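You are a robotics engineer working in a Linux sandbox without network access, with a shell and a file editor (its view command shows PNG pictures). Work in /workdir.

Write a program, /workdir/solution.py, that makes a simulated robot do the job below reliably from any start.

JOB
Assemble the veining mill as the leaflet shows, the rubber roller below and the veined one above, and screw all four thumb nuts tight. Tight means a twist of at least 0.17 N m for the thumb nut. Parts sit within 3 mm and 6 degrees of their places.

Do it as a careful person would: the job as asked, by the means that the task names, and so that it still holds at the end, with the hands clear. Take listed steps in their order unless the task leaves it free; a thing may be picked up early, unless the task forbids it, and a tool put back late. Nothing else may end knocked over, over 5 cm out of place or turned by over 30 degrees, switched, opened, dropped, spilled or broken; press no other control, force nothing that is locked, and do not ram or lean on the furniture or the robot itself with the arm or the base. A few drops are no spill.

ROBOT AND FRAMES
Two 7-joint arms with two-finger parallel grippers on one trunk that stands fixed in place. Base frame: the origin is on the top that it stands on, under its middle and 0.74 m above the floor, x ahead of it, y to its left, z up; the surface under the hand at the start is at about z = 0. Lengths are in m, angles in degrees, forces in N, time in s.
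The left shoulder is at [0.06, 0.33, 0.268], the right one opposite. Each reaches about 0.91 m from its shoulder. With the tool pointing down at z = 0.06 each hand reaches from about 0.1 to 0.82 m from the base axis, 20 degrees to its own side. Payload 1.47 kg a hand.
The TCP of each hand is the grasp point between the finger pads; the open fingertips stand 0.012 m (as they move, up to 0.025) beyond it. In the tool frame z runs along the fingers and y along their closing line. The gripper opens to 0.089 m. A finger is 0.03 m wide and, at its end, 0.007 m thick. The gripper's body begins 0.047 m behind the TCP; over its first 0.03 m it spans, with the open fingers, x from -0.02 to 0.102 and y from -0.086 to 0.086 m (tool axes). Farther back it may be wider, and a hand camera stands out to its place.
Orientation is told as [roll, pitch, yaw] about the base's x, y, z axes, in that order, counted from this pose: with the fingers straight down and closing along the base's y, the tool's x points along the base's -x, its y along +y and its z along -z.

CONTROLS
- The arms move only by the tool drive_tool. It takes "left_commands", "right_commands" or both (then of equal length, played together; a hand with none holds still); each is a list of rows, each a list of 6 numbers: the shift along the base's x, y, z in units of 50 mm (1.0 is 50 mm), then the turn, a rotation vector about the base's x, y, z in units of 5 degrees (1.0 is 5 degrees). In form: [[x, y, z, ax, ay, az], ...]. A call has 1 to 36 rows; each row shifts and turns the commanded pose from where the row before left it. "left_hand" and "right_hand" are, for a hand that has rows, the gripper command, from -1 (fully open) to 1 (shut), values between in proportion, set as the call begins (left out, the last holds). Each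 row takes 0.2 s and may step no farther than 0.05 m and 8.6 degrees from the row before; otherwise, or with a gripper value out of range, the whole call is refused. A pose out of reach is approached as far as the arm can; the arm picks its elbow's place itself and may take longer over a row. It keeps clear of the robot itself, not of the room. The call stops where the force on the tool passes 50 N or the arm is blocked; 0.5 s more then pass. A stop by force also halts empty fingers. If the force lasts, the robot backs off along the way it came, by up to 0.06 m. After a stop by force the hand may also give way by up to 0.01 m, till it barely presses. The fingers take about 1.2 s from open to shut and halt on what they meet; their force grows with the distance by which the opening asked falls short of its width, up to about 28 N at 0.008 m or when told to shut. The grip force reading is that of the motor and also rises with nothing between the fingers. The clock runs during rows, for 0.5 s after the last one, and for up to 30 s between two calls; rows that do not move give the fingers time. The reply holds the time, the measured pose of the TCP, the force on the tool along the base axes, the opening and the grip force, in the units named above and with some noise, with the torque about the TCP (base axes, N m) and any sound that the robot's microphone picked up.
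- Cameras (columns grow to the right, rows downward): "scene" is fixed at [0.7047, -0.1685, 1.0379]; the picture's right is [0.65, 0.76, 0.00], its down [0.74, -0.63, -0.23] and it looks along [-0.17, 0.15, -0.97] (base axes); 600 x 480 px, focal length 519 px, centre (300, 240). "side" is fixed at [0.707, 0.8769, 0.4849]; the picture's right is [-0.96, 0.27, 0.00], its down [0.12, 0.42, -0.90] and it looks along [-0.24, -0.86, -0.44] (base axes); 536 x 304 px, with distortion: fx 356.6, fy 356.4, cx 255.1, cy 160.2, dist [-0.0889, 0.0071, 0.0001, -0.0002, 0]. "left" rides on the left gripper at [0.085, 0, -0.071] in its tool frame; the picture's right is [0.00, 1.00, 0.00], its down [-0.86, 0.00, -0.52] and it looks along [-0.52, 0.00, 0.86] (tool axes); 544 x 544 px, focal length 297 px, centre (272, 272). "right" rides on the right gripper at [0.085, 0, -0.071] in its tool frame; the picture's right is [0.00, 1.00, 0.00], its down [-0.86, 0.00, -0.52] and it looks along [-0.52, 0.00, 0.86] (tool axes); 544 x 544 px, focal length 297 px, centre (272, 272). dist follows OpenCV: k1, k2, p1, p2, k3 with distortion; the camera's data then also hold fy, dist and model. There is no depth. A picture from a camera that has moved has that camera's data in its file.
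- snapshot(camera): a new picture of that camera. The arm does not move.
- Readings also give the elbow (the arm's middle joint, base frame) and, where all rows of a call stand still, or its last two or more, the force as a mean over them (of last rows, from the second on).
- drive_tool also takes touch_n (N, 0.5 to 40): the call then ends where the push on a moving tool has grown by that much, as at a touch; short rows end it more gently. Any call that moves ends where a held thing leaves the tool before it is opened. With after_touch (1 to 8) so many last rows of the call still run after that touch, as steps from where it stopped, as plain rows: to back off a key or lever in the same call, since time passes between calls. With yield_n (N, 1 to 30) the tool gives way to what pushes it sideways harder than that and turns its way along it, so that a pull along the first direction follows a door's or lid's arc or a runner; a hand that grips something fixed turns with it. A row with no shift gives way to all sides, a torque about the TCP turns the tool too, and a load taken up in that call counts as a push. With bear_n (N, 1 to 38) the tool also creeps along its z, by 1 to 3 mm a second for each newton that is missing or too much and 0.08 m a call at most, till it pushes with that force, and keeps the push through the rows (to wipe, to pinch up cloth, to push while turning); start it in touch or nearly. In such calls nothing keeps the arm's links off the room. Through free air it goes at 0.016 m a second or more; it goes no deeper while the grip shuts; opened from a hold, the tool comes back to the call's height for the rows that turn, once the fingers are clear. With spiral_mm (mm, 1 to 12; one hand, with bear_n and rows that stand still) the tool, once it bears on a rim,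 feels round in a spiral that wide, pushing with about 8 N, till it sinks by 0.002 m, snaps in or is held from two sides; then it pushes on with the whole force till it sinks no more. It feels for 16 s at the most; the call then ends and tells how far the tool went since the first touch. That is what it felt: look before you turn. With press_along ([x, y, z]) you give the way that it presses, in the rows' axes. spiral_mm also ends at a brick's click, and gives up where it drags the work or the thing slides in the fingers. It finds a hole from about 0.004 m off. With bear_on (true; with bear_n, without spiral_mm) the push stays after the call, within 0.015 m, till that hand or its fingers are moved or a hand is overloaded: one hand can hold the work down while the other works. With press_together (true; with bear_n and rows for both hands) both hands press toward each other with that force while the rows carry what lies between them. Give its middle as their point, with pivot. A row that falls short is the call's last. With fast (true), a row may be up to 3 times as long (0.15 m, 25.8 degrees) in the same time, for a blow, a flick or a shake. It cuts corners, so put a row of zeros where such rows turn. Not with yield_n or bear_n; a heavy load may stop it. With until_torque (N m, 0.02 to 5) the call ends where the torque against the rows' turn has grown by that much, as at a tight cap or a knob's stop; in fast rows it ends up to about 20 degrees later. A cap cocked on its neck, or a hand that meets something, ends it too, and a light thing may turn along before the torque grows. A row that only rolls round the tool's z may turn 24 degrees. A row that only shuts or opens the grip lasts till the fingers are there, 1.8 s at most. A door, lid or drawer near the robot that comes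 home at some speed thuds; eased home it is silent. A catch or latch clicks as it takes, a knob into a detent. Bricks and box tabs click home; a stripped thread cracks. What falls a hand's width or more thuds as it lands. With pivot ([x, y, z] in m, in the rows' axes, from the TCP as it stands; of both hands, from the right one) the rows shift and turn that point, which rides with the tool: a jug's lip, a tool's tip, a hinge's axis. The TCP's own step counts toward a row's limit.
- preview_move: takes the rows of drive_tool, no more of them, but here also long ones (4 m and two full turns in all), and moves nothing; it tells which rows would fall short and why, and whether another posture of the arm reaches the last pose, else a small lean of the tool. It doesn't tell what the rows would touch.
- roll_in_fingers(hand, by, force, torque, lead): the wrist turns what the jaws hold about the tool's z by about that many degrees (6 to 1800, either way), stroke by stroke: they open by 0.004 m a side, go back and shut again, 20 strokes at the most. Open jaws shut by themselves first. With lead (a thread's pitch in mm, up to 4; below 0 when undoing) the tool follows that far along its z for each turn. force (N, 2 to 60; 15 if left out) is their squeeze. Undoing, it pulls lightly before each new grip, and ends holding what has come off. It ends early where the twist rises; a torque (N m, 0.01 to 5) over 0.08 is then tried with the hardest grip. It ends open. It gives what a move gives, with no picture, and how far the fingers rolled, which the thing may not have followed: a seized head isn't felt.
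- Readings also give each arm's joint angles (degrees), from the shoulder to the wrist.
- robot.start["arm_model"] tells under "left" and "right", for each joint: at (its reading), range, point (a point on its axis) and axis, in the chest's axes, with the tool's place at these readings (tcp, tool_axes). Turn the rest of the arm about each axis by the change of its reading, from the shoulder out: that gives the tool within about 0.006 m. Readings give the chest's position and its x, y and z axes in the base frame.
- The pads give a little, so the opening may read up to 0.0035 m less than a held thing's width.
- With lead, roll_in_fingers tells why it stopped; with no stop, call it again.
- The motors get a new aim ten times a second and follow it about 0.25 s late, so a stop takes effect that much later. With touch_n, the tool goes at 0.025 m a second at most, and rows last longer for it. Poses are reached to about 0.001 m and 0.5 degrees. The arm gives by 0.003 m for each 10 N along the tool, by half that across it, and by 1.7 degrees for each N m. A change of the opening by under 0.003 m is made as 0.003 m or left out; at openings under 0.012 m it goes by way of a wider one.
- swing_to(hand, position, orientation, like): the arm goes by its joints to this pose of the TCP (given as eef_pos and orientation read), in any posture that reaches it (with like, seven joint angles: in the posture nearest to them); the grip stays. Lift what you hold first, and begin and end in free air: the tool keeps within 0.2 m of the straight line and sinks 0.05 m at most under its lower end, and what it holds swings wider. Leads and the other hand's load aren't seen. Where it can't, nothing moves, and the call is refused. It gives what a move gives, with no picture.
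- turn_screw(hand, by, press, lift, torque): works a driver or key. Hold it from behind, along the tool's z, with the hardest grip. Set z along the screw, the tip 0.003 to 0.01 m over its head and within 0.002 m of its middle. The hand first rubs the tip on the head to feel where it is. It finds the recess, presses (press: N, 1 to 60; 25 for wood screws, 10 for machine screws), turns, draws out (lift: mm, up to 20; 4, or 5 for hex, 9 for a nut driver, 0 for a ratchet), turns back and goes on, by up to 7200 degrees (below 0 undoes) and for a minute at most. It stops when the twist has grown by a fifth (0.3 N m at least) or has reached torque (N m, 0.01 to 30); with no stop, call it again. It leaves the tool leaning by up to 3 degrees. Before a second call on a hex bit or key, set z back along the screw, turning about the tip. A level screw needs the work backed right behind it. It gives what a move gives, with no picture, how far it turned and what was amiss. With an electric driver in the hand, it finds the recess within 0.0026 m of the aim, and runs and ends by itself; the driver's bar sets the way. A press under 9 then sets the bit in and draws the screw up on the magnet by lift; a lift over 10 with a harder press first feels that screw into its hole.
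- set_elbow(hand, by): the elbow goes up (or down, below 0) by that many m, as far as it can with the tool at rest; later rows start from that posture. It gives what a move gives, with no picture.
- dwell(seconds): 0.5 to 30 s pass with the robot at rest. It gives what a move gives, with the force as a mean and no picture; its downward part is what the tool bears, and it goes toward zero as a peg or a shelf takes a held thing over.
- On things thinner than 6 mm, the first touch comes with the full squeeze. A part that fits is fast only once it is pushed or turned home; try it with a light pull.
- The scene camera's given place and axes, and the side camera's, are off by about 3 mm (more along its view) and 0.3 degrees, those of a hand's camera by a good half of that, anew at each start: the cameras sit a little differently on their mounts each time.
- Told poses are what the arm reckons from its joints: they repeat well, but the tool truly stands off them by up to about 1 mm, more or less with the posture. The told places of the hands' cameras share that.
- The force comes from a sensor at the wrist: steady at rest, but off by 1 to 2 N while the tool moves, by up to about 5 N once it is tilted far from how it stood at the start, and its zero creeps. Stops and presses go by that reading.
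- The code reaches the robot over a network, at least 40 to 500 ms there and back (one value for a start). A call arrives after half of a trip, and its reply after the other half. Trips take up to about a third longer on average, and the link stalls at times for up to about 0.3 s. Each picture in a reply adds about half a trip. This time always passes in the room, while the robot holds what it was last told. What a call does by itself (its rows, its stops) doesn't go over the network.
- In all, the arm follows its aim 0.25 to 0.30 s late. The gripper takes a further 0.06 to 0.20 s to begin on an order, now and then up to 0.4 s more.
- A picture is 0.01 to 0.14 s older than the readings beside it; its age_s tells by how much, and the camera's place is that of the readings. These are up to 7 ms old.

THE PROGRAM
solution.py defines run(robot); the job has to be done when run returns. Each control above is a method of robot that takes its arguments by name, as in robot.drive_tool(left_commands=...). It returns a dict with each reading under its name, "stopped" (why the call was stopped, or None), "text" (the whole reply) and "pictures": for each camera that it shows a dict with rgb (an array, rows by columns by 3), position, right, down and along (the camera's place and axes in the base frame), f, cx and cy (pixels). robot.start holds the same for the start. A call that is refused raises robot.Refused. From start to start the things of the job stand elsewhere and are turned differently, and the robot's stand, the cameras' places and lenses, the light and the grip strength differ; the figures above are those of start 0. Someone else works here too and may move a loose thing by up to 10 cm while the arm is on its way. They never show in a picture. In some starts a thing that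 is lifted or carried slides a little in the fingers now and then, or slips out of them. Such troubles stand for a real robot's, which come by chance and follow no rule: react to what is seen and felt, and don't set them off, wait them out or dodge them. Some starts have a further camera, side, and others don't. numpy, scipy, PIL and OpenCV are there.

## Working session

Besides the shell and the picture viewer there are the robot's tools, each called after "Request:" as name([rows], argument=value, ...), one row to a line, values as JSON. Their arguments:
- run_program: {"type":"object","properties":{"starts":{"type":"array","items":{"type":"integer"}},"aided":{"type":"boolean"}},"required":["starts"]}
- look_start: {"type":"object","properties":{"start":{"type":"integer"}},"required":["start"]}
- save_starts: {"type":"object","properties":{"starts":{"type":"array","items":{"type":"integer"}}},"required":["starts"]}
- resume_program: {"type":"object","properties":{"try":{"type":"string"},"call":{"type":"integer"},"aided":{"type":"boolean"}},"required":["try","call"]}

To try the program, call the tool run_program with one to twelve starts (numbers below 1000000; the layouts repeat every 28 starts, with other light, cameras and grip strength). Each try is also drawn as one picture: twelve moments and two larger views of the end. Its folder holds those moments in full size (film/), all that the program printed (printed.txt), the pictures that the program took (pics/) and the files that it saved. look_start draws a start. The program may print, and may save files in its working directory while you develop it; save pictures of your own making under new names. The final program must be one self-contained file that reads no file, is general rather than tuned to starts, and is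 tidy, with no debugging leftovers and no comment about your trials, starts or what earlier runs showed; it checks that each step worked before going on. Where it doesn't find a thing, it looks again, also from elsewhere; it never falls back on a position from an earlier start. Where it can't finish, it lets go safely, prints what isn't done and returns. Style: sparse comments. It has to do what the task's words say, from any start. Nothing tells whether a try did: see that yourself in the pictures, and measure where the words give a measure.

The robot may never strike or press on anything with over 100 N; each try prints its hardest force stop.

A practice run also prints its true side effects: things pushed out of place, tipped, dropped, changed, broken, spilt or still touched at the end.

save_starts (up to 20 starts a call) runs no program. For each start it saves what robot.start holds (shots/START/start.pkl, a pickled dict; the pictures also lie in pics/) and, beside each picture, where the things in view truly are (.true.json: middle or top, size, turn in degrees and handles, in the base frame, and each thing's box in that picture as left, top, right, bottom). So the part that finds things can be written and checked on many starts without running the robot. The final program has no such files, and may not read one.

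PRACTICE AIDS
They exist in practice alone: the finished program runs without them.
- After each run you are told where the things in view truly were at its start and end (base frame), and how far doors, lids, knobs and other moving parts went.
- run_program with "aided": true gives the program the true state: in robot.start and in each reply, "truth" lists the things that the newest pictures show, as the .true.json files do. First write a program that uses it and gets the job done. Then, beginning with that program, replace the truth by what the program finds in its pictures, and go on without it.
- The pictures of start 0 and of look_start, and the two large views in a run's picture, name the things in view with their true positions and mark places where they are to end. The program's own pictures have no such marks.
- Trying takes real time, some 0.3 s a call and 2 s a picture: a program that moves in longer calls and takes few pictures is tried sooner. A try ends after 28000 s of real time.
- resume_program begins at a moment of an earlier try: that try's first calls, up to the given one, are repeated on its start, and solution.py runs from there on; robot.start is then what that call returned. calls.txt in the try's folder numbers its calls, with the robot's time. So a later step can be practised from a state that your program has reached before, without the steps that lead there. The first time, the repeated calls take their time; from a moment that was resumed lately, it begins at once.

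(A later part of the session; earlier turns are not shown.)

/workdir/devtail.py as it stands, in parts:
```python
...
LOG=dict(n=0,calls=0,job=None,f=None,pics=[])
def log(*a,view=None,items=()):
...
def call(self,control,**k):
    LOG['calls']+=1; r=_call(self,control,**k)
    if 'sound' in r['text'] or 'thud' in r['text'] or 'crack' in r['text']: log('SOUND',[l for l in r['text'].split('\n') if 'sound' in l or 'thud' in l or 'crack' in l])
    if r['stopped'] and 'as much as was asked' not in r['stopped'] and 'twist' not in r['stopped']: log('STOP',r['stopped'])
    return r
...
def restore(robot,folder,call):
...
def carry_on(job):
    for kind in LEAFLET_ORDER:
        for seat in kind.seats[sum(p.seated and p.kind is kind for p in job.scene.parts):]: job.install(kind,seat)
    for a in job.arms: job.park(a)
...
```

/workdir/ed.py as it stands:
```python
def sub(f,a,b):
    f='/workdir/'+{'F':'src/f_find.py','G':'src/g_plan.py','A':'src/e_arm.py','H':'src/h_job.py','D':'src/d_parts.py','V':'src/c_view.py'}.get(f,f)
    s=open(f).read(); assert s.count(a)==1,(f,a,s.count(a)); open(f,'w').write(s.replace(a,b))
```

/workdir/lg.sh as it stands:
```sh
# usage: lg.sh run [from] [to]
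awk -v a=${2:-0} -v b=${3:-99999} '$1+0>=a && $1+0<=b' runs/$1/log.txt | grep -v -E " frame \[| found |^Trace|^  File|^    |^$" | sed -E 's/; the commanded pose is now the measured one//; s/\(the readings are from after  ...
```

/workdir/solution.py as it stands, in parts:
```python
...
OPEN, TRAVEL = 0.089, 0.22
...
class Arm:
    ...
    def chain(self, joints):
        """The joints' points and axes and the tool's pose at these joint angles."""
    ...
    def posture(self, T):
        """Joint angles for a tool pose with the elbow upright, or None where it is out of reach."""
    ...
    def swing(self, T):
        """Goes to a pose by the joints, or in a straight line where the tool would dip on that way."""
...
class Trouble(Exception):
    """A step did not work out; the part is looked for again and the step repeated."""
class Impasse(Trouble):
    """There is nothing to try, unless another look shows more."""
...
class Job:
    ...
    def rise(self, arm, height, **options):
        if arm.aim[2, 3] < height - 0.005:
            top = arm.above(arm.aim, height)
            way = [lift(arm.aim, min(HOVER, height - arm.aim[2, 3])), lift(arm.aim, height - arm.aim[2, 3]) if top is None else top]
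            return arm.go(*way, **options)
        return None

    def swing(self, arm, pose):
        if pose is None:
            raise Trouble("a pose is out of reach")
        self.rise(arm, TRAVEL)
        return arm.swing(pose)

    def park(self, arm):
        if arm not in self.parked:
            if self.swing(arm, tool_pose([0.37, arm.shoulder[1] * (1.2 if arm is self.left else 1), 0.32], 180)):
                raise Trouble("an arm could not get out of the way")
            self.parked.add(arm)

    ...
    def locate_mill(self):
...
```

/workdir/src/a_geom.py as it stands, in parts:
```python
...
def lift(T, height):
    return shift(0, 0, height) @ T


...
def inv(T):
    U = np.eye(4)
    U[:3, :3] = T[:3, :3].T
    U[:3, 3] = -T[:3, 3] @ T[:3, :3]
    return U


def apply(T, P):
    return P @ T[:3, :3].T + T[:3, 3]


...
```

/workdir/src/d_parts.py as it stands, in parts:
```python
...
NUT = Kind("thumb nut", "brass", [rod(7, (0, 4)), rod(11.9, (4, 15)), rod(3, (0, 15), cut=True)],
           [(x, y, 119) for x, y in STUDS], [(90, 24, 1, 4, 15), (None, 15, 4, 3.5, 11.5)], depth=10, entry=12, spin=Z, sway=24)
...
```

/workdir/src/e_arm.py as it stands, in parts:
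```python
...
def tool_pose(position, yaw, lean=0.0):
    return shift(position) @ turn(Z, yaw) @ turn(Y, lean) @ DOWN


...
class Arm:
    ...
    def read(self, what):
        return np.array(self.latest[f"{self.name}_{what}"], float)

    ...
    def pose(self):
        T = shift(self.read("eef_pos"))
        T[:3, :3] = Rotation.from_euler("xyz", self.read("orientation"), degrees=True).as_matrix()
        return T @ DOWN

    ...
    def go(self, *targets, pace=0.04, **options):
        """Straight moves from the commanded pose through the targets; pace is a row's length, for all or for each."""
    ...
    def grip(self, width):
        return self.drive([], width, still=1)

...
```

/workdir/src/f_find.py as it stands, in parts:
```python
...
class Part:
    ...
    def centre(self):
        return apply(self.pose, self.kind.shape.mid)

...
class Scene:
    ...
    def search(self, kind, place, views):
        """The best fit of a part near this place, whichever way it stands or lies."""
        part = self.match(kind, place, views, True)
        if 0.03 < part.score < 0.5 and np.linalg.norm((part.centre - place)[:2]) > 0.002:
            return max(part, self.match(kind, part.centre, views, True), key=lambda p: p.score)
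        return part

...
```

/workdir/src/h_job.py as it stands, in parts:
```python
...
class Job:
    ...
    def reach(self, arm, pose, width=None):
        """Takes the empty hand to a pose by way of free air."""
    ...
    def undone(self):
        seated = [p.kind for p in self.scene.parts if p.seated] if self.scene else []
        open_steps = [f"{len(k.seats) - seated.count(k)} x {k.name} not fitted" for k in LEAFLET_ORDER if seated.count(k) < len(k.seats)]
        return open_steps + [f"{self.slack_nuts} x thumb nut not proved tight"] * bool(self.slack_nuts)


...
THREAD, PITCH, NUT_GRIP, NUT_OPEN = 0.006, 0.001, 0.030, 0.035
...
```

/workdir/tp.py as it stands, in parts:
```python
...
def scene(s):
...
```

```bash
cd /workdir && grep -c "plan thumb nut True ('right'" runs/0[2-4]*/log.txt | grep -v ":0"; cat > pj.py <<'E'
def run(robot):
    np.set_printoptions(precision=3,suppress=True,linewidth=200)
    s=robot.start
    print({k:v for k,v in s.items() if k.startswith('right') and k!='pictures'})
    print(s['arm_model']['right'])
    print(s['arm_model']['left'])
E
cat src/*.py pj.py > solution.py; sed -n '576,586p' runs/043_start153/calls.txt; grep -E "stroke" runs/043_start150/log.txt | head -18 | cut -c1-170
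```

```text
runs/042_start148/log.txt:2
runs/043_start153/log.txt:1
576 1144.4 s drive_tool
577 1146.4 s swing_to
578 1147.3 s drive_tool
579 1148.4 s dwell
580 1148.5 s snapshot
581 1150.1 s drive_tool
582 1151.0 s drive_tool
583 1153.5 s drive_tool
584 1154.6 s drive_tool
585 1155.5 s drive_tool
586 1157.8 s drive_tool
 488 1030.1 stroke 6.0 {'lead': 1.0, 'torque': 0.12}  180.0 [ 0.2 -0.5 35.6] [ 31.5 -51.8] 
 491 1043.5 stroke 5.5 {'lead': 1.0, 'torque': 0.12}  180.0 [ 0.2 -0.2 35.1] [ 24.  -53.3] 
 494 1056.9 stroke 5.0 {'lead': 1.0, 'torque': 0.12}  180.0 [ 0.3  0.4 34.7] [ 22.5 -54.7] 
 497 1070.2 stroke 4.5 {'lead': 1.0, 'torque': 0.12}  180.0 [-0.1 -0.3 33.8] [ 21.6 -54.6] 
 500 1083.5 stroke 4.0 {'lead': 1.0, 'torque': 0.12}  180.0 [-0.2 -0.4 33.3] [ 20.9 -54.5] 
 503 1096.8 stroke 3.5 {'lead': 1.0, 'torque': 0.12}  180.0 [-0.1 -0.1 32.5] [ 20.1 -54.9] 
 506 1109.8 stroke 3.0 {'lead': 1.0, 'torque': 0.12}  180.0 [-0.2 -0.6 33.3] [ 19.8 -54.6] 
 509 1123.0 stroke 2.5 {'lead': 1.0, 'torque': 0.12}  180.0 [ 0.   0.  31.4] [ 19.3 -54.9] 
 512 1136.3 stroke 2.0 {'lead': 1.0, 'torque': 0.12}  180.0 [-0.1 -0.5 31.7] [ 19.1 -54.9] 
 515 1149.6 stroke 1.5 {'lead': 1.0, 'torque': 0.12}  180.0 [-0.1 -0.6 31.2] [ 18.8 -54.6] 
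 518 1162.9 stroke 1.0 {'lead': 1.0, 'torque': 0.12}  180.0 [ 0.2  0.2 31. ] [ 18.7 -54.8] 
 521 1176.5 stroke 0.5 {'lead': 1.0, 'torque': 0.12}  180.0 [-0.1 -0.3 29.6] [ 18.7 -54.8] 
 524 1196.0 stroke -0.0 {'lead': 1.0, 'torque': 0.12} the twist at the wrist rose to 85.0 [ 0.  -0.3 30.5] [28.2 23.4] 
 527 1208.4 stroke 0.0 {'torque': 0.3}  70.0 [-0.2 -0.4 30. ] [31.7 54. ] 
 530 1224.7 stroke 0.0 {'torque': 0.21} the twist at the wrist rose to 1.0 [ 0.1  0.2 30.1] [ 38.1 109.8] 
 555 1313.0 stroke 6.0 {'lead': 1.0, 'torque': 0.12}  180.0 [ 0.3  0.4 36.3] [ 29.5 -52.3] 
 558 1326.3 stroke 5.5 {'lead': 1.0, 'torque': 0.12}  180.0 [ 0.5  0.6 34.7] [ 27.2 -54.4] 
 561 1339.6 stroke 5.0 {'lead': 1.0, 'torque': 0.12}  180.0 [ 0.4  0.5 34.2] [ 25.3 -55.3] 
```

Request:
resume_program(try="043_start153", call=585)

```text
start 153: the program ran to its end; ended at 1156 s after 0 calls; force stops 0; side effects: none; picture: runs/044_start153/film.png
truly, at the start (base frame, m): feed plate middle [0.611, -0.155, 0.036], turned -111.0 degrees; bottom bearing middle [0.635, 0.405, 0.022], turned -173.0 degrees; middle bearing middle [0.351, -0.125, 0.03], turned -111.0 degrees; top bearing middle [0.293, 0.311, 0.02], turned 56.0 degrees; spring pad middle [0.31, 0.146, 0.015], turned -17.0 degrees; yoke bar middle [0.534, 0.318, 0.014], turned 119.0 degrees; feed plate middle [0.446, 0.155, 0.036], turned 12.0 degrees; bottom bearing middle [0.462, 0.34, 0.022], turned -110.0 degrees; middle bearing middle [0.408, 0.278, 0.03], turned -65.0 degrees; top bearing middle [0.538, 0.093, 0.02], turned -64.0 degrees; spring pad middle [0.542, 0.171, 0.015], turned -62.0 degrees; yoke bar middle [0.311, 0.387, 0.014], turned -96.0 degrees; rubber roller middle [0.496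, -0.32, 0.029], turned 96.0 degrees; veined roller middle [0.362, -0.281, 0.033], turned -158.0 degrees; thumb nut middle [0.48, 0.424, 0.017], turned -90.0 degrees; thumb nut middle [0.622, 0.264, 0.017], turned -74.0 degrees
truly, at the end (base frame, m): feed plate middle [0.38, 0.02, 0.05], turned -90.0 degrees; bottom bearing middle [0.425, -0.038, 0.036], turned 90.0 degrees; middle bearing middle [0.425, 0.078, 0.07], turned -90.0 degrees; top bearing middle [0.425, 0.078, 0.102], turned 90.0 degrees; spring pad middle [0.424, 0.078, 0.112], turned -66.0 degrees; yoke bar middle [0.425, -0.038, 0.123], turned 90.0 degrees; feed plate middle [0.468, 0.02, 0.05], turned -90.0 degrees; bottom bearing middle [0.425, 0.078, 0.036], turned -90.0 degrees; middle bearing middle [0.425, -0.038, 0.07], turned -90.0 degrees; top bearing middle [0.425, -0.038, 0.102], turned -90.0 degrees; spring pad middle [0.424, -0.038, 0.112], turned 1.0 degrees; yoke bar middle [0.424, 0.078, 0.124], turned -90.0 degrees; rubber roller middle [0.426, 0.02, 0.049], turned 90.0 degrees; veined roller middle [0.425, 0.033, 0.091], turned 90.0 degrees; thumb nut middle [0.48, 0.424, 0.017], turned -90.0 degrees; thumb nut middle [0.399, -0.038, 0.141], turned 134.0 degrees
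{'right_eef_pos': [0.3987, -0.0376, 0.1638], 'right_orientation': [-0.1, 0.2, -90.0], 'right_ft_force': [0.6, 0.6, -0.4], 'right_wrist_torque': [-0.1, 0.11, -0.01], 'right_gripper_width': 0.035, 'right_grasp_force': 0.1, 'right_joint angles': [30.8, 0.2, 9.9, 127.8, 0.2, 51.9, -49.4], 'right_elbow': [0.101, -0.295, 0.5613], "right joints allow a turn about the tool's z of": [220.0, -120.0]}
{'at': [59.71, -20.94, -20.66, 114.89, -7.29, 84.87, -139.02], 'range': [[-175.0, 175.0], [-116.0, 118.0], [-175.0, 175.0], [-3.0, 181.0], [-175.0, 175.0], [-95.0, 178.0], [-175.0, 175.0]], 'point': [[0.06, -0.33, 0.0], [0.06, -0.33, 0.0], [0.0072, -0.4204, 0.2737], [0.0463, -0.3902, 0.2912], [0.3155, -0.1694, 0.3371], [0.3155, -0.1694, 0.3371], [0.3729, -0.1196, 0.2401]], 'axis': [[0.0, 0.0, 1.0], [-0.8634, 0.5044, 0.0], [-0.1803, -0.3086, 0.9339], [-0.6417, 0.7565, 0.1261], [0.7521, 0.6529, -0.0897], [-0.6556, 0.7551, -0.0002], [-0.0001, -0.0004, -1.0]], 'slides': [False, False, False, False, False, False, False], 'tcp': [0.3729, -0.1197, 0.0903], 'tool_axes': [[-1.0, 0.0002, 0.0001], [0.0002, 1.0, -0.0004], [-0.0001, -0.0004, -1.0]]}
{'at': [53.16, -26.98, -17.39, 120.71, -7.81, 85.27, -141.83], 'range': [[-175.0, 175.0], [-116.0, 118.0], [-175.0, 175.0], [-3.0, 181.0], [-175.0, 175.0], [-95.0, 178.0], [-175.0, 175.0]], 'point': [[0.06, 0.33, 0.0], [0.06, 0.33, 0.0], [-0.0197, 0.4364, 0.2612], [0.0196, 0.4101, 0.2839], [0.2993, 0.2032, 0.332], [0.2993, 0.2032, 0.332], [0.359, 0.1562, 0.235]], 'axis': [[0.0, 0.0, -1.0], [0.8003, 0.5995, 0.0], [0.272, -0.3631, -0.8912], [0.604, 0.7853, -0.1356], [-0.783, 0.6165, 0.0829], [0.6187, 0.7857, -0.0001], [0.0004, -0.0002, 1.0]], 'slides': [False, False, False, False, False, False, False], 'tcp': [0.3589, 0.1563, 0.0852], 'tool_axes': [[-1.0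, 0.0008, 0.0004], [0.0008, 1.0, 0.0002], [-0.0004, 0.0002, -1.0]]}
```

```bash
cd /workdir && python - <<'E'
from ed import sub
sub('A','''        back = self.read("joint angles")[6] - 125
''','''        sense = np.sign(self.model["axis"][6] @ self.model["tool_axes"][2])
        back = -125 - sense * self.read("joint angles")[6]
''')
E
cat > pj.py <<'E'

_roll=Arm.roll
def roll(self,d,**o):
    r=_roll(self,d,**o); log('  joints',self.name,self.read('joint angles').tolist(),self.read('elbow')); return r
Arm.roll=roll
_fasten=Job.fasten
def fasten(self,arm,part,place,nut):
    if arm is self.left:
        self.load=None; arm.grip(NUT_OPEN); arm.go(lift(arm.aim,0.05)); arm=self.right
        nut=self.right.mill@inv(self.left.mill)@nut
        self.reach(arm,tool_pose(apply(nut,(NUT_GRIP+0.05)*Z),180),NUT_OPEN)
    return _fasten(self,arm,part,place,nut)
Job.fasten=fasten
def main(robot):
    job=restore(robot,'043_start153',585)
    loose=[p for p in job.scene.parts if p.kind is NUT and not p.seated]
    part=min(loose,key=lambda p:np.linalg.norm(p.centre[:2]-np.array(NUT0)))
    place=NUT.seats[1]; nut=job.right.mill@place; nut[:2,3]=job.right.pose[:2,3]
    job.parked={job.left}
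    log('off',job.fasten(job.right,part,place,nut)); part.seated=True
    carry_on(job); log('END',job.undone())
E
grep -E "=====|plan thumb" runs/043_start153/log.txt | tail -9 | head -7 | cut -c1-150
```

```text
 444  801.1 ===== yoke bar [ 58.   0. 110.] 
 465  833.8 ===== thumb nut [-58. -26. 119.] 
 476  849.3 plan thumb nut True ('left', 0.1, 0.04, [524.2, 399.7, 39.0, 180.0, -0.0, 81.7], [-0.0, -0.0, 30.0, -180.0, 0.0, -90.0], [451.0, -38.1, 15
 544 1084.8 ===== thumb nut [-58.  26. 119.] 
 544 1084.8 plan thumb nut True ('left', 0.1, 0.04, [622.2, 263.9, 39.0, 180.0, -0.0, 64.0], [-0.0, -0.0, 30.0, -180.0, 0.0, -90.0], [399.0, -38.0, 15
 568 1128.3 plan thumb nut True ('right', 0.1, 0.04, [393.6, -131.4, 39.0, 180.0, -0.0, 138.4], [-0.0, -0.0, 30.0, -180.0, 0.0, -90.0], [399.0, -38.0,
 672 1532.2 ===== thumb nut [ 58. -26. 119.] 
```

```bash
cd /workdir && sed -i 's/np.array(NUT0)/np.array((0.622,0.264))/' pj.py && cat src/*.py devtail.py pj.py > solution.py && python -c "exec(open('solution.py').read())"
```

```text
(no output)
```

Request:
resume_program(try="043_start153", call=585)

```text
start 153: the program ran to its end; ended at 1864 s after 202 calls; force stops 0; side effects: none; picture: runs/045_start153/film.png
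truly, at the start (base frame, m): feed plate middle [0.611, -0.155, 0.036], turned -111.0 degrees; bottom bearing middle [0.635, 0.405, 0.022], turned -173.0 degrees; middle bearing middle [0.351, -0.125, 0.03], turned -111.0 degrees; top bearing middle [0.293, 0.311, 0.02], turned 56.0 degrees; spring pad middle [0.31, 0.146, 0.015], turned -17.0 degrees; yoke bar middle [0.534, 0.318, 0.014], turned 119.0 degrees; feed plate middle [0.446, 0.155, 0.036], turned 12.0 degrees; bottom bearing middle [0.462, 0.34, 0.022], turned -110.0 degrees; middle bearing middle [0.408, 0.278, 0.03], turned -65.0 degrees; top bearing middle [0.538, 0.093, 0.02], turned -64.0 degrees; spring pad middle [0.542, 0.171, 0.015], turned -62.0 degrees; yoke bar middle [0.311, 0.387, 0.014], turned -96.0 degrees; rubber roller middle [0.496, -0.32, 0.029], turned 96.0 degrees; veined roller middle [0.362, -0.281, 0.033], turned -158.0 degrees; thumb nut middle [0.48, 0.424, 0.017], turned -90.0 degrees; thumb nut middle [0.622, 0.264, 0.017], turned -74.0 degrees
truly, at the end (base frame, m): feed plate middle [0.381, 0.021, 0.05], turned -90.0 degrees; bottom bearing middle [0.425, -0.037, 0.036], turned 90.0 degrees; middle bearing middle [0.425, 0.079, 0.07], turned -90.0 degrees; top bearing middle [0.425, 0.079, 0.102], turned 90.0 degrees; yoke bar middle [0.425, -0.038, 0.123], turned 90.0 degrees; feed plate middle [0.469, 0.02, 0.05], turned -90.0 degrees; bottom bearing middle [0.425, 0.079, 0.036], turned -90.0 degrees; middle bearing middle [0.425, -0.038, 0.07], turned -90.0 degrees; top bearing middle [0.424, -0.038, 0.102], turned -90.0 degrees; spring pad middle [0.424, -0.038, 0.112], turned 1.0 degrees; yoke bar middle [0.425, 0.078, 0.123], turned -90.0 degrees; rubber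 roller middle [0.426, 0.02, 0.049], turned 90.0 degrees; veined roller middle [0.425, 0.033, 0.091], turned 90.0 degrees; thumb nut middle [0.399, 0.078, 0.135], turned 79.0 degrees; thumb nut middle [0.399, -0.038, 0.135], turned 75.0 degrees; thumb nut middle [0.451, 0.078, 0.135], turned -32.0 degrees
```

```bash
cd /workdir; W=170 sh lg.sh 045_start153 | sed -E "s/\{'lead': 1,'torque': 0.12\}//; s/the twist at the wrist//" | cut -d' ' -f2-
```

```text
591 1168.1 joints right [29,0.2,11.9,127.8,-0.1,52,55.5] [ 0.1008 -0.2952 0.5608] 
591 1168.1 stroke 6.0  180.0 [-0.4 -0.1 35.7] [29. 55.5] 
594 1180.5 joints right [27,0.4,13.7,127.8,0.3,52,54.5] [ 0.1022 -0.2949 0.5611] 
594 1180.5 stroke 5.5  180.0 [-0.4 -0.3 35. ] [27. 54.5] 
597 1193.1 joints right [25.6,0.4,15.2,127.9,-0.2,51.7,54.2] [ 0.101 -0.2948 0.561 ] 
597 1193.1 stroke 5.0  180.0 [ 0.3 -0.3 34.7] [25.6 54.2] 
600 1205.2 joints right [24.6,0.4,16.3,128,-0.3,51.6,55.5] [ 0.1022 -0.295 0.561 ] 
600 1205.2 stroke 4.5  180.0 [-0.3 -0.2 33.8] [24.6 55.5] 
603 1217.6 joints right [23.6,0.6,17.2,127.8,-0.4,51.7,54.8] [ 0.1022 -0.295 0.5611] 
603 1217.6 stroke 4.0  180.0 [ 0.8 -0.5 33.9] [23.6 54.8] 
606 1229.9 joints right [23,0.6,17.7,127.9,-0.2,51.6,55.2] [ 0.1019 -0.2952 0.5611] 
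606 1229.9 stroke 3.5  180.0 [ 0.1 -0.2 33. ] [23. 55.2] 
609 1242.2 joints right [22.4,0.5,18.5,128.1,-0.2,51.4,55] [ 0.1019 -0.2952 0.5611] 
609 1242.2 stroke 3.0  180.0 [-0.4 -0.2 32.1] [22.4 55. ] 
612 1254.5 joints right [22.1,0.7,18.7,127.9,-0.3,51.6,55.3] [ 0.1029 -0.294 0.5598] 
612 1254.5 stroke 2.5  180.0 [ 0.2 -0.5 32.7] [22.1 55.3] 
615 1266.9 joints right [21.8,0.7,19.1,128.2,-0.3,51.2,55] [ 0.1031 -0.2941 0.56 ] 
615 1266.9 stroke 2.0  180.0 [-0.4 0.1 31.3] [21.8 55. ] 
618 1279.2 joints right [21.8,0.7,19.2,128.1,-0.8,51.2,55.5] [ 0.1031 -0.2941 0.56 ] 
618 1279.2 stroke 1.5  180.0 [-0.2 0. 31.3] [21.8 55.5] 
621 1291.6 joints right [21.4,0.8,19.5,128.2,-0.4,51.1,55.4] [ 0.1028 -0.294 0.5601] 
621 1291.6 stroke 1.0  180.0 [-0.1 0. 30.7] [21.4 55.4] 
624 1304.0 joints right [21.3,0.9,19.6,128.2,-0.6,51.1,55.1] [ 0.104 -0.294 0.5601] 
624 1304.0 stroke 0.5  180.0 [-0.1 -0.2 29.9] [21.3 55.1] 
627 1322.2 joints right [19.7,0.8,21.3,128.4,-0.6,50.8,-107.5] [ 0.103 -0.2939 0.5601] 
627 1322.2 stroke -0.0   rose to 41.0 [-0.8 0.2 29.4] [ 19.7 -107.5] 
630 1342.0 joints right [19.9,1,20.9,128,-0.6,51.3,-75.1] [ 0.105 -0.294 0.56 ] 
630 1342.0 stroke 0.0 {'torque': 0.3} 70.0 [ 0.1 -0.4 29.8] [ 19.9 -75.1] 
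633 1356.6 joints right [19.5,0.9,21.3,128,-0.4,51.2,-122] [ 0.1041 -0.294 0.5599] 
633 1356.6 stroke 0.0 {'torque': 0.21}  rose to 1.0 [ 0.5 -0.3 30.5] [ 19.5 -122. ] 
637 1360.3 seated [-0.2,-0.1,-0.6,0.1,0.2,0] 0.69 <o001>
637 1360.3 off [0. 0. 0.] 
637 1360.3 ===== thumb nut [ 58. -26. 119.] 
637 1360.3 plan thumb nut True ('left',0.1,0.04,[613.2,308,39,180,0,106.2],[0,0,30,180,0,90],[451.1,77.9,158,180,-0,89.9]) 
643 1376.8 hover [-0.0003 -0. -0. ] 0.0 0.61 <o002>
645 1382.0 gripped 0.0247 28.4 [0.5,-0.5,-0.1,0,-0.2,0.2] [-0.4 1.5 1.8] 
645 1382.0 legs [[425.2,171.2,57,180,-0,89.9],[451.1,77.9,194,180,-0,89.9]] 
652 1394.0 in hand [-0,0,-0] [-0. -0.13 -0.1 ] 0.64 <o003>
653 1395.7 lag [-0.2 0.1] 
655 1399.1 down True height 6.3 stop 6.0 [-0.2 0.4] [0. 0.2] [-0.3 1.5 0.8] 
665 1423.4 joints right [40.9,21.6,6.1,99.7,-2.5,58.9,56.5] [ 0.1738 -0.2232 0.521 ] 
665 1423.4 stroke 6.0  180.0 [-0.2 0.2 35.4] [40.9 56.5] 
668 1435.8 joints right [39.7,21.8,7.4,99.6,-2.9,58.9,55.2] [ 0.1759 -0.2248 0.5211] 
668 1435.8 stroke 5.5  180.0 [ 0.5 -0. 35.1] [39.7 55.2] 
671 1448.2 joints right [39.1,21.7,8.2,99.8,-3.5,58.7,55.3] [ 0.1771 -0.225 0.5212] 
671 1448.2 stroke 5.0  180.0 [ 0.6 0.2 34.7] [39.1 55.3] 
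674 1460.5 joints right [38.8,21.7,8.6,100,-4,58.5,55.2] [ 0.177 -0.2259 0.5211] 
674 1460.5 stroke 4.5  180.0 [ 0.4 0.2 34.1] [38.8 55.2] 
677 1472.6 joints right [38.4,21.7,9.2,100,-4.2,58.6,55.7] [ 0.177 -0.2257 0.5209] 
677 1472.6 stroke 4.0  180.0 [-0.8 0.3 33.7] [38.4 55.7] 
680 1484.9 joints right [37.9,22,9.5,99.7,-3.9,58.6,54.6] [ 0.1791 -0.226 0.5201] 
680 1484.9 stroke 3.5  180.0 [ 0.6 0.2 32.6] [37.9 54.6] 
683 1497.3 joints right [37.8,21.8,9.7,100,-4.2,58.4,55.1] [ 0.179 -0.227 0.5211] 
683 1497.3 stroke 3.0  180.0 [ 0.3 0.1 33. ] [37.8 55.1] 
686 1509.7 joints right [37.7,21.9,9.9,100.2,-4.3,58.2,55] [ 0.1789 -0.227 0.521 ] 
686 1509.7 stroke 2.5  180.0 [ 0.3 0.1 31.2] [37.7 55. ] 
689 1522.0 joints right [37.6,22.1,9.9,99.7,-4.3,58.6,54.8] [ 0.1798 -0.2258 0.5201] 
689 1522.0 stroke 2.0  180.0 [ 1.1 0.4 32.6] [37.6 54.8] 
692 1534.3 joints right [37.6,22.1,9.9,100.1,-4.3,58.2,55.1] [ 0.1799 -0.227 0.5199] 
692 1534.3 stroke 1.5  180.0 [ 0.4 -0. 30.6] [37.6 55.1] 
695 1546.7 joints right [37.5,21.9,10.1,100.4,-4.5,57.9,55.3] [ 0.1789 -0.2271 0.521 ] 
695 1546.7 stroke 1.0  180.0 [-0.2 -0. 30.2] [37.5 55.3] 
698 1558.7 joints right [37.3,22.1,10.2,100,-4.4,58.3,54.8] [ 0.1799 -0.2271 0.5199] 
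698 1558.7 stroke 0.5  180.0 [ 0.6 0.1 30.8] [37.3 54.8] 
701 1577.0 joints right [23.8,23.9,25.9,100.1,-11.7,58.6,-44.3] [ 0.1989 -0.2441 0.5169] 
701 1577.0 stroke -0.0   rose to 62.0 [-0. 0.2 29.2] [ 23.8 -44.3] 
704 1596.1 joints right [19.1,25.1,31.6,99.9,-14.8,59.3,-78] [ 0.207 -0.25 0.5141] 
704 1596.1 stroke 0.0 {'torque': 0.3} 70.0 [ 0.4 -0.1 29.2] [ 19.1 -78. ] 
707 1610.4 joints right [13.3,26.7,38.8,99.8,-19.1,60.1,-118.3] [ 0.2159 -0.259 0.5108] 
707 1610.4 stroke 0.0 {'torque': 0.21}  rose to 1.0 [ 0.5 -0. 30.3] [ 13.3 -118.3] 
711 1614.1 seated [0.3,-0.4,-0.2,0,-0.4,-0] 0.67 <o004>
711 1614.1 ===== thumb nut [ 58. 26. 119.] 
711 1614.1 plan thumb nut True ('left',0.2,0.04,[480.4,423.8,39,180,-0,141.6],[-0,-0,30,-180,0,-90],[399.1,78,158,-180,-0,-0.1]) 
717 1625.4 hover [-0.0006 0.0001 -0. ] 0.0 0.68 <o005>
719 1630.7 gripped 0.0247 27.8 [-0,0.1,0.2,0,0.1,-0.1] [0. 1.6 1.6] 
719 1630.7 legs [[393.7,171.2,99,-180,-0,-0.1],[399.1,78,194,-180,-0,-0.1]] 
726 1644.5 in hand [0,0,-0] [-0. -0.02 -0.04] 0.61 <o006>
727 1646.2 lag [0.3 0. ] 
729 1649.7 down True height 6.2 stop 6.0 [-0.1 -0.2] [-0.3 -0.2] [0. 1.6 1.7] 
739 1673.2 joints right [42.8,15.2,8.1,108.9,-2.6,56,56.1] [ 0.148 -0.238 0.5371] 
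739 1673.2 stroke 6.0  180.0 [-0.8 -0.2 35.3] [42.8 56.1] 
742 1685.5 joints right [40.8,15.4,10.3,108.6,-3.2,56.5,55.5] [ 0.1498 -0.2389 0.5371] 
742 1685.5 stroke 5.5  180.0 [-1. -0.1 36.2] [40.8 55.5] 
745 1697.9 joints right [39.5,15.4,11.8,109,-3.8,55.8,55.6] [ 0.1521 -0.241 0.5369] 
745 1697.9 stroke 5.0  180.0 [-0.6 -0.2 33.8] [39.5 55.6] 
748 1710.4 joints right [38.2,15.3,13.3,109.2,-4.4,55.8,55.6] [ 0.1519 -0.242 0.5369] 
748 1710.4 stroke 4.5  180.0 [-1.7 -0.1 35. ] [38.2 55.6] 
751 1722.7 joints right [37.4,15.7,14.1,108.8,-4.5,56.1,55.1] [ 0.154 -0.2421 0.536 ] 
751 1722.7 stroke 4.0  180.0 [-1.2 -0.2 33.6] [37.4 55.1] 
754 1734.7 joints right [37,15.7,14.6,109,-4.8,55.9,55.2] [ 0.1541 -0.242 0.5358] 
754 1734.7 stroke 3.5  180.0 [-1.4 -0.3 33. ] [37. 55.2] 
757 1747.0 joints right [36.6,15.9,15,108.8,-4.9,56.1,55.2] [ 0.156 -0.242 0.536] 
757 1747.0 stroke 3.0  180.0 [-1. 0. 32.7] [36.6 55.2] 
760 1759.4 joints right [36.2,15.8,15.4,109.1,-5,55.7,55] [ 0.155 -0.2428 0.536 ] 
760 1759.4 stroke 2.5  180.0 [-1.2 -0.2 32.5] [36.2 55. ] 
763 1771.7 joints right [36.1,15.8,15.6,109.2,-5.4,55.6,55.5] [ 0.156 -0.2429 0.536 ] 
763 1771.7 stroke 2.0  180.0 [-0.9 0.1 32.3] [36.1 55.5] 
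766 1784.0 joints right [35.8,15.9,15.8,109.2,-5.2,55.5,55.4] [ 0.1559 -0.2432 0.5357] 
766 1784.0 stroke 1.5  180.0 [-1.5 -0.1 30.8] [35.8 55.4] 
769 1796.2 joints right [35.6,16,16,109.1,-4.8,55.6,54.7] [ 0.1571 -0.2427 0.536 ] 
769 1796.2 stroke 1.0  180.0 [-1.9 0.3 30.8] [35.6 54.7] 
772 1808.5 joints right [35.6,16.1,15.9,109.1,-4.8,55.6,54.8] [ 0.1571 -0.2431 0.5361] 
772 1808.5 stroke 0.5  180.0 [-1.1 0. 30.1] [35.6 54.8] 
775 1825.7 joints right [14.3,19.6,39.6,108.9,-14.5,56.6,-115.6] [ 0.184 -0.264 0.5301] 
775 1825.7 stroke -0.0   rose to 30.0 [-0.1 -0.2 30.2] [ 14.3 -115.6] 
778 1840.5 joints right [16.1,19.5,37.8,108.4,-13.8,57,-104.1] [ 0.1829 -0.2608 0.5299] 
778 1840.5 stroke 0.0 {'torque': 0.3}  rose to 10.0 [-0.4 0.2 30.3] [ 16.1 -104.1] 
781 1855.6 joints right [15.7,19.4,38.2,108.7,-14.4,56.7,-106.9] [ 0.1819 -0.2622 0.5309] 
781 1855.6 stroke 0.0 {'torque': 0.21}  rose to 17.0 [-0.3 0.1 29.9] [ 15.7 -106.9] 
785 1859.3 seated [-0.2,-0,-0.1,0.1,0,-0] 0.64 <o007>
787 1863.7 END [] 
```

```bash
cd /workdir && W=170 sh lg.sh 043_start152 150 200; echo; W=170 sh lg.sh 043_start161 300 410; echo; grep -hE "seated again" runs/043_*/log.txt | cut -c1-150; grep -h "down True" runs/043_*/log.txt | awk '{d=$6-$8; if (d>2.5) n++; t++} END {print n, t}'
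```

```text
 150 230.4 down False height 0.0 stop 0.0 [0.2 0.1] [-1.3 -0.5] [-0.3 0.7 3.2] 
 154 234.1 seated [0.4,-1.3,0.6,-2.5,-0.4,0.1] 0.41 <o006>
 154 234.1 ===== bottom bearing [-58. 0. 14.] 
 154 234.1 plan bottom bearing True ('left',8.6,0.04,[504.4,227.4,50,-180,0,39.9],[-0,-0,41,-180,0,-90],[425.4,-38,97.9,-180,-0,-0]) 
 159 242.8 hover [-0.0003 -0.0007 0. ] 0.6 0.5 <o007>
 161 248.7 gripped 0.0 21.4 [0.5,-0.3,0.7,-0.1,-0.1,0.2] [ 0.5 -0.2 0.5] 
 163 251.4 trouble the fingers missed the part 
 185 289.9 inspect bottom bearing [0.5676 0.2154 0.0222] 0 0.51 
 185 289.9 plan bottom bearing True ('left',8.6,0.04,[567.6,215.4,50,180,-0,36.6],[-0,-0,41,-180,0,-90],[425.4,-38,97.9,-180,-0,-0]) 
 190 304.6 hover [-0. -0.0005 0. ] 0.5 0.44 <o008>
 192 309.7 gripped 0.0241 28.0 [-0.1,0.3,0.2,0.2,0,-0] [0.2 0. 0. ] 
 192 309.7 legs [[548.9,-131.5,138,-180,-0,-0],[425.4,-131.5,138,-180,-0,-0],[425.4,-38,205,-180,-0,-0]] 
 200 324.5 in hand [0,0,-0] [0. 0.32 0.76] 0.41 <o009>

 302 516.1 in hand [0,0.2,0.1] [ 0.31 -0.11 -1.06] 0.52 <o025>
 303 518.1 lag [0.1 0. ] 
 305 523.2 down False height -0.7 stop 0.0 [0.2 0.6] [0.1 0.6] [-0.1 -0.2 -0.9] 
 309 526.4 seated [-0.5,0,1,0,0.6,0.2] 0.49 <o026>
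 309 526.4 ===== top bearing [-58. 0. 82.] 
 321 544.7 inspect top bearing [0.658 0.373 0.012] 91 0.56 
 321 544.7 plan top bearing False None 
 321 544.7 plan top bearing False ('left',2.9,0.052,[319.1,-27.9,39.1,180,-10,16.1],[-3.9,0,30.1,180,-10,-0],[340.6,-121.2,39.1,180,-10,16.1]) 
 326 561.3 hover [ 0.0002 -0.0004 -0. ] 0.2 0.56 <o027>
 328 567.0 gripped 0.0361 25.3 [-0.4,-0.2,-0.3,-0.1,0.1,0.1] [ 0.1 -0.2 0.1] 
 328 567.0 legs [[340.6,-121.2,85.1,180,-10,16.1]] 
 333 572.4 in hand [-0,-0,0] [-0.01 0.2 0.7 ] 0.5 <o028>
 334 575.9 stand True [0.2,0.2,-0.1,-0.1,0.1,-0.1] [ 0.1 -0.3 0.3] 
 350 599.1 inspect top bearing [ 0.3447 -0.1195 0.0196] 0 0.56 
 350 599.1 plan top bearing True ('right',3.6,0.04,[344.7,-119.5,42,-180,-0,-73.8],[0,0,33,180,0,90],[424.4,-38.2,137.2,-180,-0,-0.1]) 
 355 616.9 hover [ 0.0003 -0.0003 -0. ] 0.2 0.55 <o029>
 357 622.0 gripped 0.0241 24.3 [0,-0.1,-0.1,-0.2,-0,-0.2] [ 0. -0.1 0.7] 
 357 622.0 legs [[424.3,-131.7,60,-180,-0,-0.1],[424.4,-38.2,197,-180,-0,-0.1]] 
 364 633.3 in hand [-0,0,-0] [-0.01 -0.19 0.53] 0.56 <o030>
 365 635.3 lag [ 0.4 -0. ] 
 367 639.2 down False height 15.6 stop 13.8 [0.9 0. ] [0.6 0.1] [ 3.1 -0.2 1.5] 
 371 642.9 seated [-0.3,0.1,-0.4,0.4,0.1,0.1] 0.54 <o031>
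 371 642.9 ===== top bearing [58. 0. 82.] 
 371 642.9 plan top bearing False None 
 371 642.9 detour top bearing 4 ('left',2,[655.5,373.7,36.5,179.8,0.9,-14.7],[24.4,0,8,0,-90,0],[441.9,359.7,45.4,180,0,0]) 
 377 652.8 hover [ 0.0002 -0. -0. ] 0.5 0.56 <o032>
 379 657.9 gripped 0.0356 25.0 [-0.1,-0.2,-0.3,0.1,-0.1,-0.1] [0.1 0.1 0.7] 
 379 657.9 legs [[441.9,359.7,77.6,180,0,0]] 
 384 663.6 in hand [-0,-0,-0] [-0.01 0.05 0.08] 0.46 <o033>
 385 667.0 stand True [0.4,0.1,0.3,0.1,-0.1,-0] [0. 0. 0.5] 
 398 683.8 inspect top bearing [0.4452 0.3595 0.0203] 91 0.56 
 398 683.8 plan top bearing False ('left',7.8,0.052,[455.9,359.2,43.4,-179.6,30.7,-0.5],[23.2,0,21.4,180,-60,180],[427.2,370.2,37.6,180,-48,-30.7]) 
 403 702.6 hover [-0.0016 -0.0004 -0. ] 0.1 0.57 <o034>
 405 707.7 gripped 0.0361 24.7 [0.7,0.7,0.9,0.2,0.1,-0.1] [-0.2 0. 1. ] 
 405 707.7 legs [[427.2,370.2,76.3,180,-48,-30.7]] 
 410 715.7 in hand [-0.1,0,0.1] [-0.02 0.3 1.14] 0.61 <o035>

 150  308.4 seated again [0.4, 1.0, 1.9, 0.3, -1.1, -0.4] [0.48, 0.48, 0.48, 0.35, 0.37, -0.04, -0.04, -0.04, -0.04, -0.19, -0.27, -0.27, -0.27, -0.33
 182  373.9 seated again [-0.0, -0.3, 1.1, -0.2, -0.5, 0.1] [0.41, 0.41, 0.41, 0.22, -0.01, -0.04, -0.07, -0.05, 0.11, -0.23, -0.27, -0.27, -0.27, -0.
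 238  494.8 seated again [-0.8, 0.8, 0.2, -0.2, 1.2, 0.2] [0.45, 0.45, 0.45, 0.45, 0.11, 0.04, -0.05, -0.13, -0.16, -0.18, -0.26, -0.29, -0.32, -0.34,
 268  555.4 seated again [1.2, 0.3, 0.5, -0.1, -0.8, -0.3] [0.45, 0.45, 0.45, 0.45, 0.11, 0.01, -0.07, -0.16, -0.16, -0.16, -0.26, -0.29, -0.3, -0.34,
 192  345.5 seated again [-0.4, -0.2, 0.7, 0.0, 0.1, -0.3] [0.6, 0.6, 0.6, 0.43, 0.02, 0.01, 0.01, 0.01, 0.17, -0.19, -0.24, -0.27, -0.27, -0.32, -0.2
 224  400.4 seated again [0.3, -0.4, 0.6, 0.0, -0.2, -0.3] [0.56, 0.56, 0.56, 0.29, 0.12, -0.01, -0.01, -0.01, 0.17, -0.22, -0.25, -0.26, -0.29, -0.31
 239  386.1 seated again [-0.1, 0.1, 1.0, -0.0, 0.8, -0.3] [0.43, 0.43, 0.43, 0.2, 0.25, -0.02, -0.02, -0.02, 0.16, -0.2, -0.28, -0.29, -0.3, -0.35, -
 250  467.2 seated again [0.5, -0.5, 0.6, -0.1, -0.4, 0.0] [0.55, 0.55, 0.55, 0.53, 0.5, -0.01, -0.01, -0.02, 0.16, -0.21, -0.28, -0.27, -0.26, -0.32,
 631 1318.0 seated again [0.0, 0.4, 3.7, 0.1, 1.1, 0.0] [0.6, 0.59, 0.6, 0.19, 0.2] <o054>
 336  576.5 seated again [0.1, 0.5, -0.0, -0.1, 0.0, 0.0] [0.53, 0.52, 0.18, 0.18] <o034>
 224  402.4 seated again [-0.2, 0.3, 0.6, -0.3, 0.2, -0.2] [0.58, 0.58, 0.58, 0.55, 0.06, -0.01, -0.01, -0.01, 0.16, -0.19, -0.25, -0.25, -0.26, -0.32
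 282  497.1 seated again [-0.4, -0.1, 0.6, 0.3, -0.2, -0.1] [0.59, 0.59, 0.59, 0.41, 0.08, 0.04, -0.02, -0.02, 0.17, -0.23, -0.26, -0.29, -0.27, -0.32
 159  268.7 seated again [-0.2, -0.3, 0.7, -0.0, 0.6, -0.1] [0.48, 0.47, 0.48, 0.42, 0.11, 0.0, 0.01, 0.0, -0.18, -0.23, -0.26, -0.27, -0.27, -0.33, -
 162  312.6 seated again [0.1, 0.8, -0.1, 0.7, 0.1, -0.2] [0.3, 0.3, 0.15, 0.03, -0.05, -0.17] <o007>
 215  411.3 seated again [0.0, -0.4, 1.6, -0.3, -0.8, -0.1] [0.51, 0.51, 0.51, 0.5, 0.29, 0.01, 0.01, 0.0, 0.17, -0.2, -0.26, -0.26, -0.26, -0.33, -0.
 269  511.9 seated again [-1.8, 0.8, 0.1, 0.2, 0.3, -0.2] [0.53, 0.53, 0.53, 0.52, 0.09, 0.04, -0.04, -0.14, -0.14, -0.16, -0.24, -0.28, -0.34, -0.33,
 302  567.4 seated again [-0.7, -0.5, 0.0, 0.1, 1.0, -0.4] [0.48, 0.48, 0.48, 0.47, 0.01, -0.07, -0.12, -0.18, -0.17, -0.17, -0.27, -0.31, -0.32, -0.3
 199  326.8 seated again [-0.4, -0.4, 0.6, -0.2, -0.1, -0.3] [0.41, 0.41, 0.4, 0.2, 0.04, -0.07, -0.08, -0.08, -0.25, -0.27, -0.29, -0.33, -0.3, -0.33
 231  377.2 seated again [0.4, -0.3, 0.9, -0.1, -1.0, 0.0] [0.36, 0.36, 0.36, 0.4, -0.01, -0.08, -0.09, -0.09, 0.13, -0.24, -0.28, -0.29, -0.29, -0.32
 181  290.3 seated again [-1.2, 0.1, 1.0, -0.4, 0.4, -0.5] [0.46, 0.46, 0.46, 0.3, 0.02, -0.05, -0.05, -0.04, 0.1, -0.24, -0.26, -0.27, -0.27, -0.31, 
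73 108
```

```bash
cd /workdir && cat > feel.py <<'E'
import glob,re,sys,collections
res=collections.defaultdict(list)
for d in sorted(sum((glob.glob(f'runs/{r}_*') for r in sys.argv[1:]),[])):
    kind=None;cur=None
    for l in open(d+'/log.txt'):
        if '=====' in l: kind=' '.join(l.split()[3:5])
        if ' lag ' in l: cur=[]; res[kind].append((d[5:],l.split()[0],cur))
        r=re.search(r'down (\w+) height (\S+) stop (\S+)',l)
        if r: cur.append((r[1][0],float(r[2]),float(r[3])))
for k,v in res.items():
    print(k,sorted(collections.Counter(len(c) for _,_,c in v).items()))
    for d,n,c in v:
        if len(c)>3: print('    ',d,n,[x[1] for x in c],c[0][2])
E
python feel.py 043 042
```

```text
feed plate [(1, 36), (6, 1), (8, 1), (9, 5), (17, 1)]
     042_start142 106 [14.7, 14.8, 14.7, 14.6, 15.1, 15.0, 15.0, 15.0, 13.9, 13.9, 13.8, 14.8, 15.0, 15.1, 15.0, 15.0, 0.5] 0.0
     042_start144 118 [14.5, 14.3, 14.5, 14.7, 14.7, 14.4, 14.0, 13.8, 0.5] -0.0
     043_start152 94 [5.2, 5.2, 5.1, 5.1, 5.1, 5.0, 5.1, 5.1, 5.0] -0.0
     043_start152 131 [13.9, 13.8, 14.2, 14.3, 14.1, 14.0, 13.7, 13.2, 0.0] 0.0
     043_start153 171 [14.5, 14.5, 14.8, 14.7, 14.2, 14.2, 13.8, 13.9, 0.8] -0.0
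     043_start157 173 [13.9, 13.7, 13.8, 14.7, 14.5, 0.3] -0.0
     043_start160 141 [14.2, 14.2, 14.9, 14.6, 14.5, 14.3, 14.1, 14.0, 0.9] 0.0
     043_start161 118 [13.9, 13.5, 13.4, 14.8, 14.3, 13.9, 13.5, 0.4] 0.0
bottom bearing [(1, 44)]
rubber roller [(1, 22)]
middle bearing [(1, 44)]
veined roller [(1, 22)]
top bearing [(1, 42), (2, 2)]
spring pad [(1, 43), (3, 1)]
yoke bar [(1, 43), (3, 1)]
thumb nut [(1, 78), (2, 2), (3, 1), (5, 1), (9, 3), (13, 1)]
     042_start142 699 [11.3, 11.3, 11.5, 11.2, 11.7, 12.2, 12.2, 12.2, 6.3] 6.0
     042_start148 616 [11.0, 11.9, 12.2, 12.0, 11.7, 11.4, 11.1, 11.5, 6.2] 6.0
     043_start154 691 [9.7, 9.8, 9.3, 9.0, 3.9] 6.0
     043_start158 437 [10.4, 10.5, 10.1, 10.2, 10.2, 10.9, 12.6, 12.6, 5.6] 6.0
     043_start160 738 [11.1, 11.1, 10.9, 10.9, 10.9, 11.0, 12.1, 12.2, 12.0, 12.0, 11.7, 11.7, 6.3] 6.0
```

```bash
cd /workdir && python - <<'E'
from ed import sub
sub('A','''    def roll(self, degrees, **options):''','''    def straighten(self):
        """Raises the elbow if it has sunk to a side."""
        joints = self.posture(self.aim)
        if joints is not None and self.read("elbow")[2] < self.chain(joints)[0][3, 2] - 0.03:
            self.call("set_elbow", hand=self.name, by=0.2)
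            self.aim = self.pose

    def roll(self, degrees, **options):''')
sub('H','''        self.rise(arm, TRAVEL)
        return arm.swing(pose)
''','''        self.rise(arm, TRAVEL)
        arm.straighten()
        return arm.swing(pose)
''')
sub('H','''                raise Trouble("an arm could not get out of the way")''','''                raise Impasse("an arm could not get out of the way")''')
sub('H','''    """There is nothing to try, unless another look shows more."""''','''    """A trouble that trying again is unlikely to mend."""''')
E
cat > pj.py <<'E'

_st=Arm.straighten
def st(self):
    j=self.posture(self.aim); n=LOG['calls']; before=self.read('elbow'); _st(self)
    log('straighten',self.name,before,None if j is None else self.chain(j)[0][3],LOG['calls']-n,self.read('elbow'),self.read('joint angles').tolist())
Arm.straighten=st
def main(robot):
    job=LOG['job']=Job(robot)
    job.locate_mill()
    for arm in job.arms:
        job.reach(arm,tool_pose([0.40,0.02,0.24],90))
        r=arm.call('set_elbow',hand=arm.name,by=-0.06); arm.aim=arm.pose
        log('lowered',r['stopped'],arm.read('elbow'),arm.read('joint angles').tolist())
        job.park(arm); log('parked',arm.read('elbow'),arm.read('joint angles').tolist())
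E
cat src/*.py devtail.py pj.py > solution.py && python -c "exec(open('solution.py').read())"
```

```text
(no output)
```

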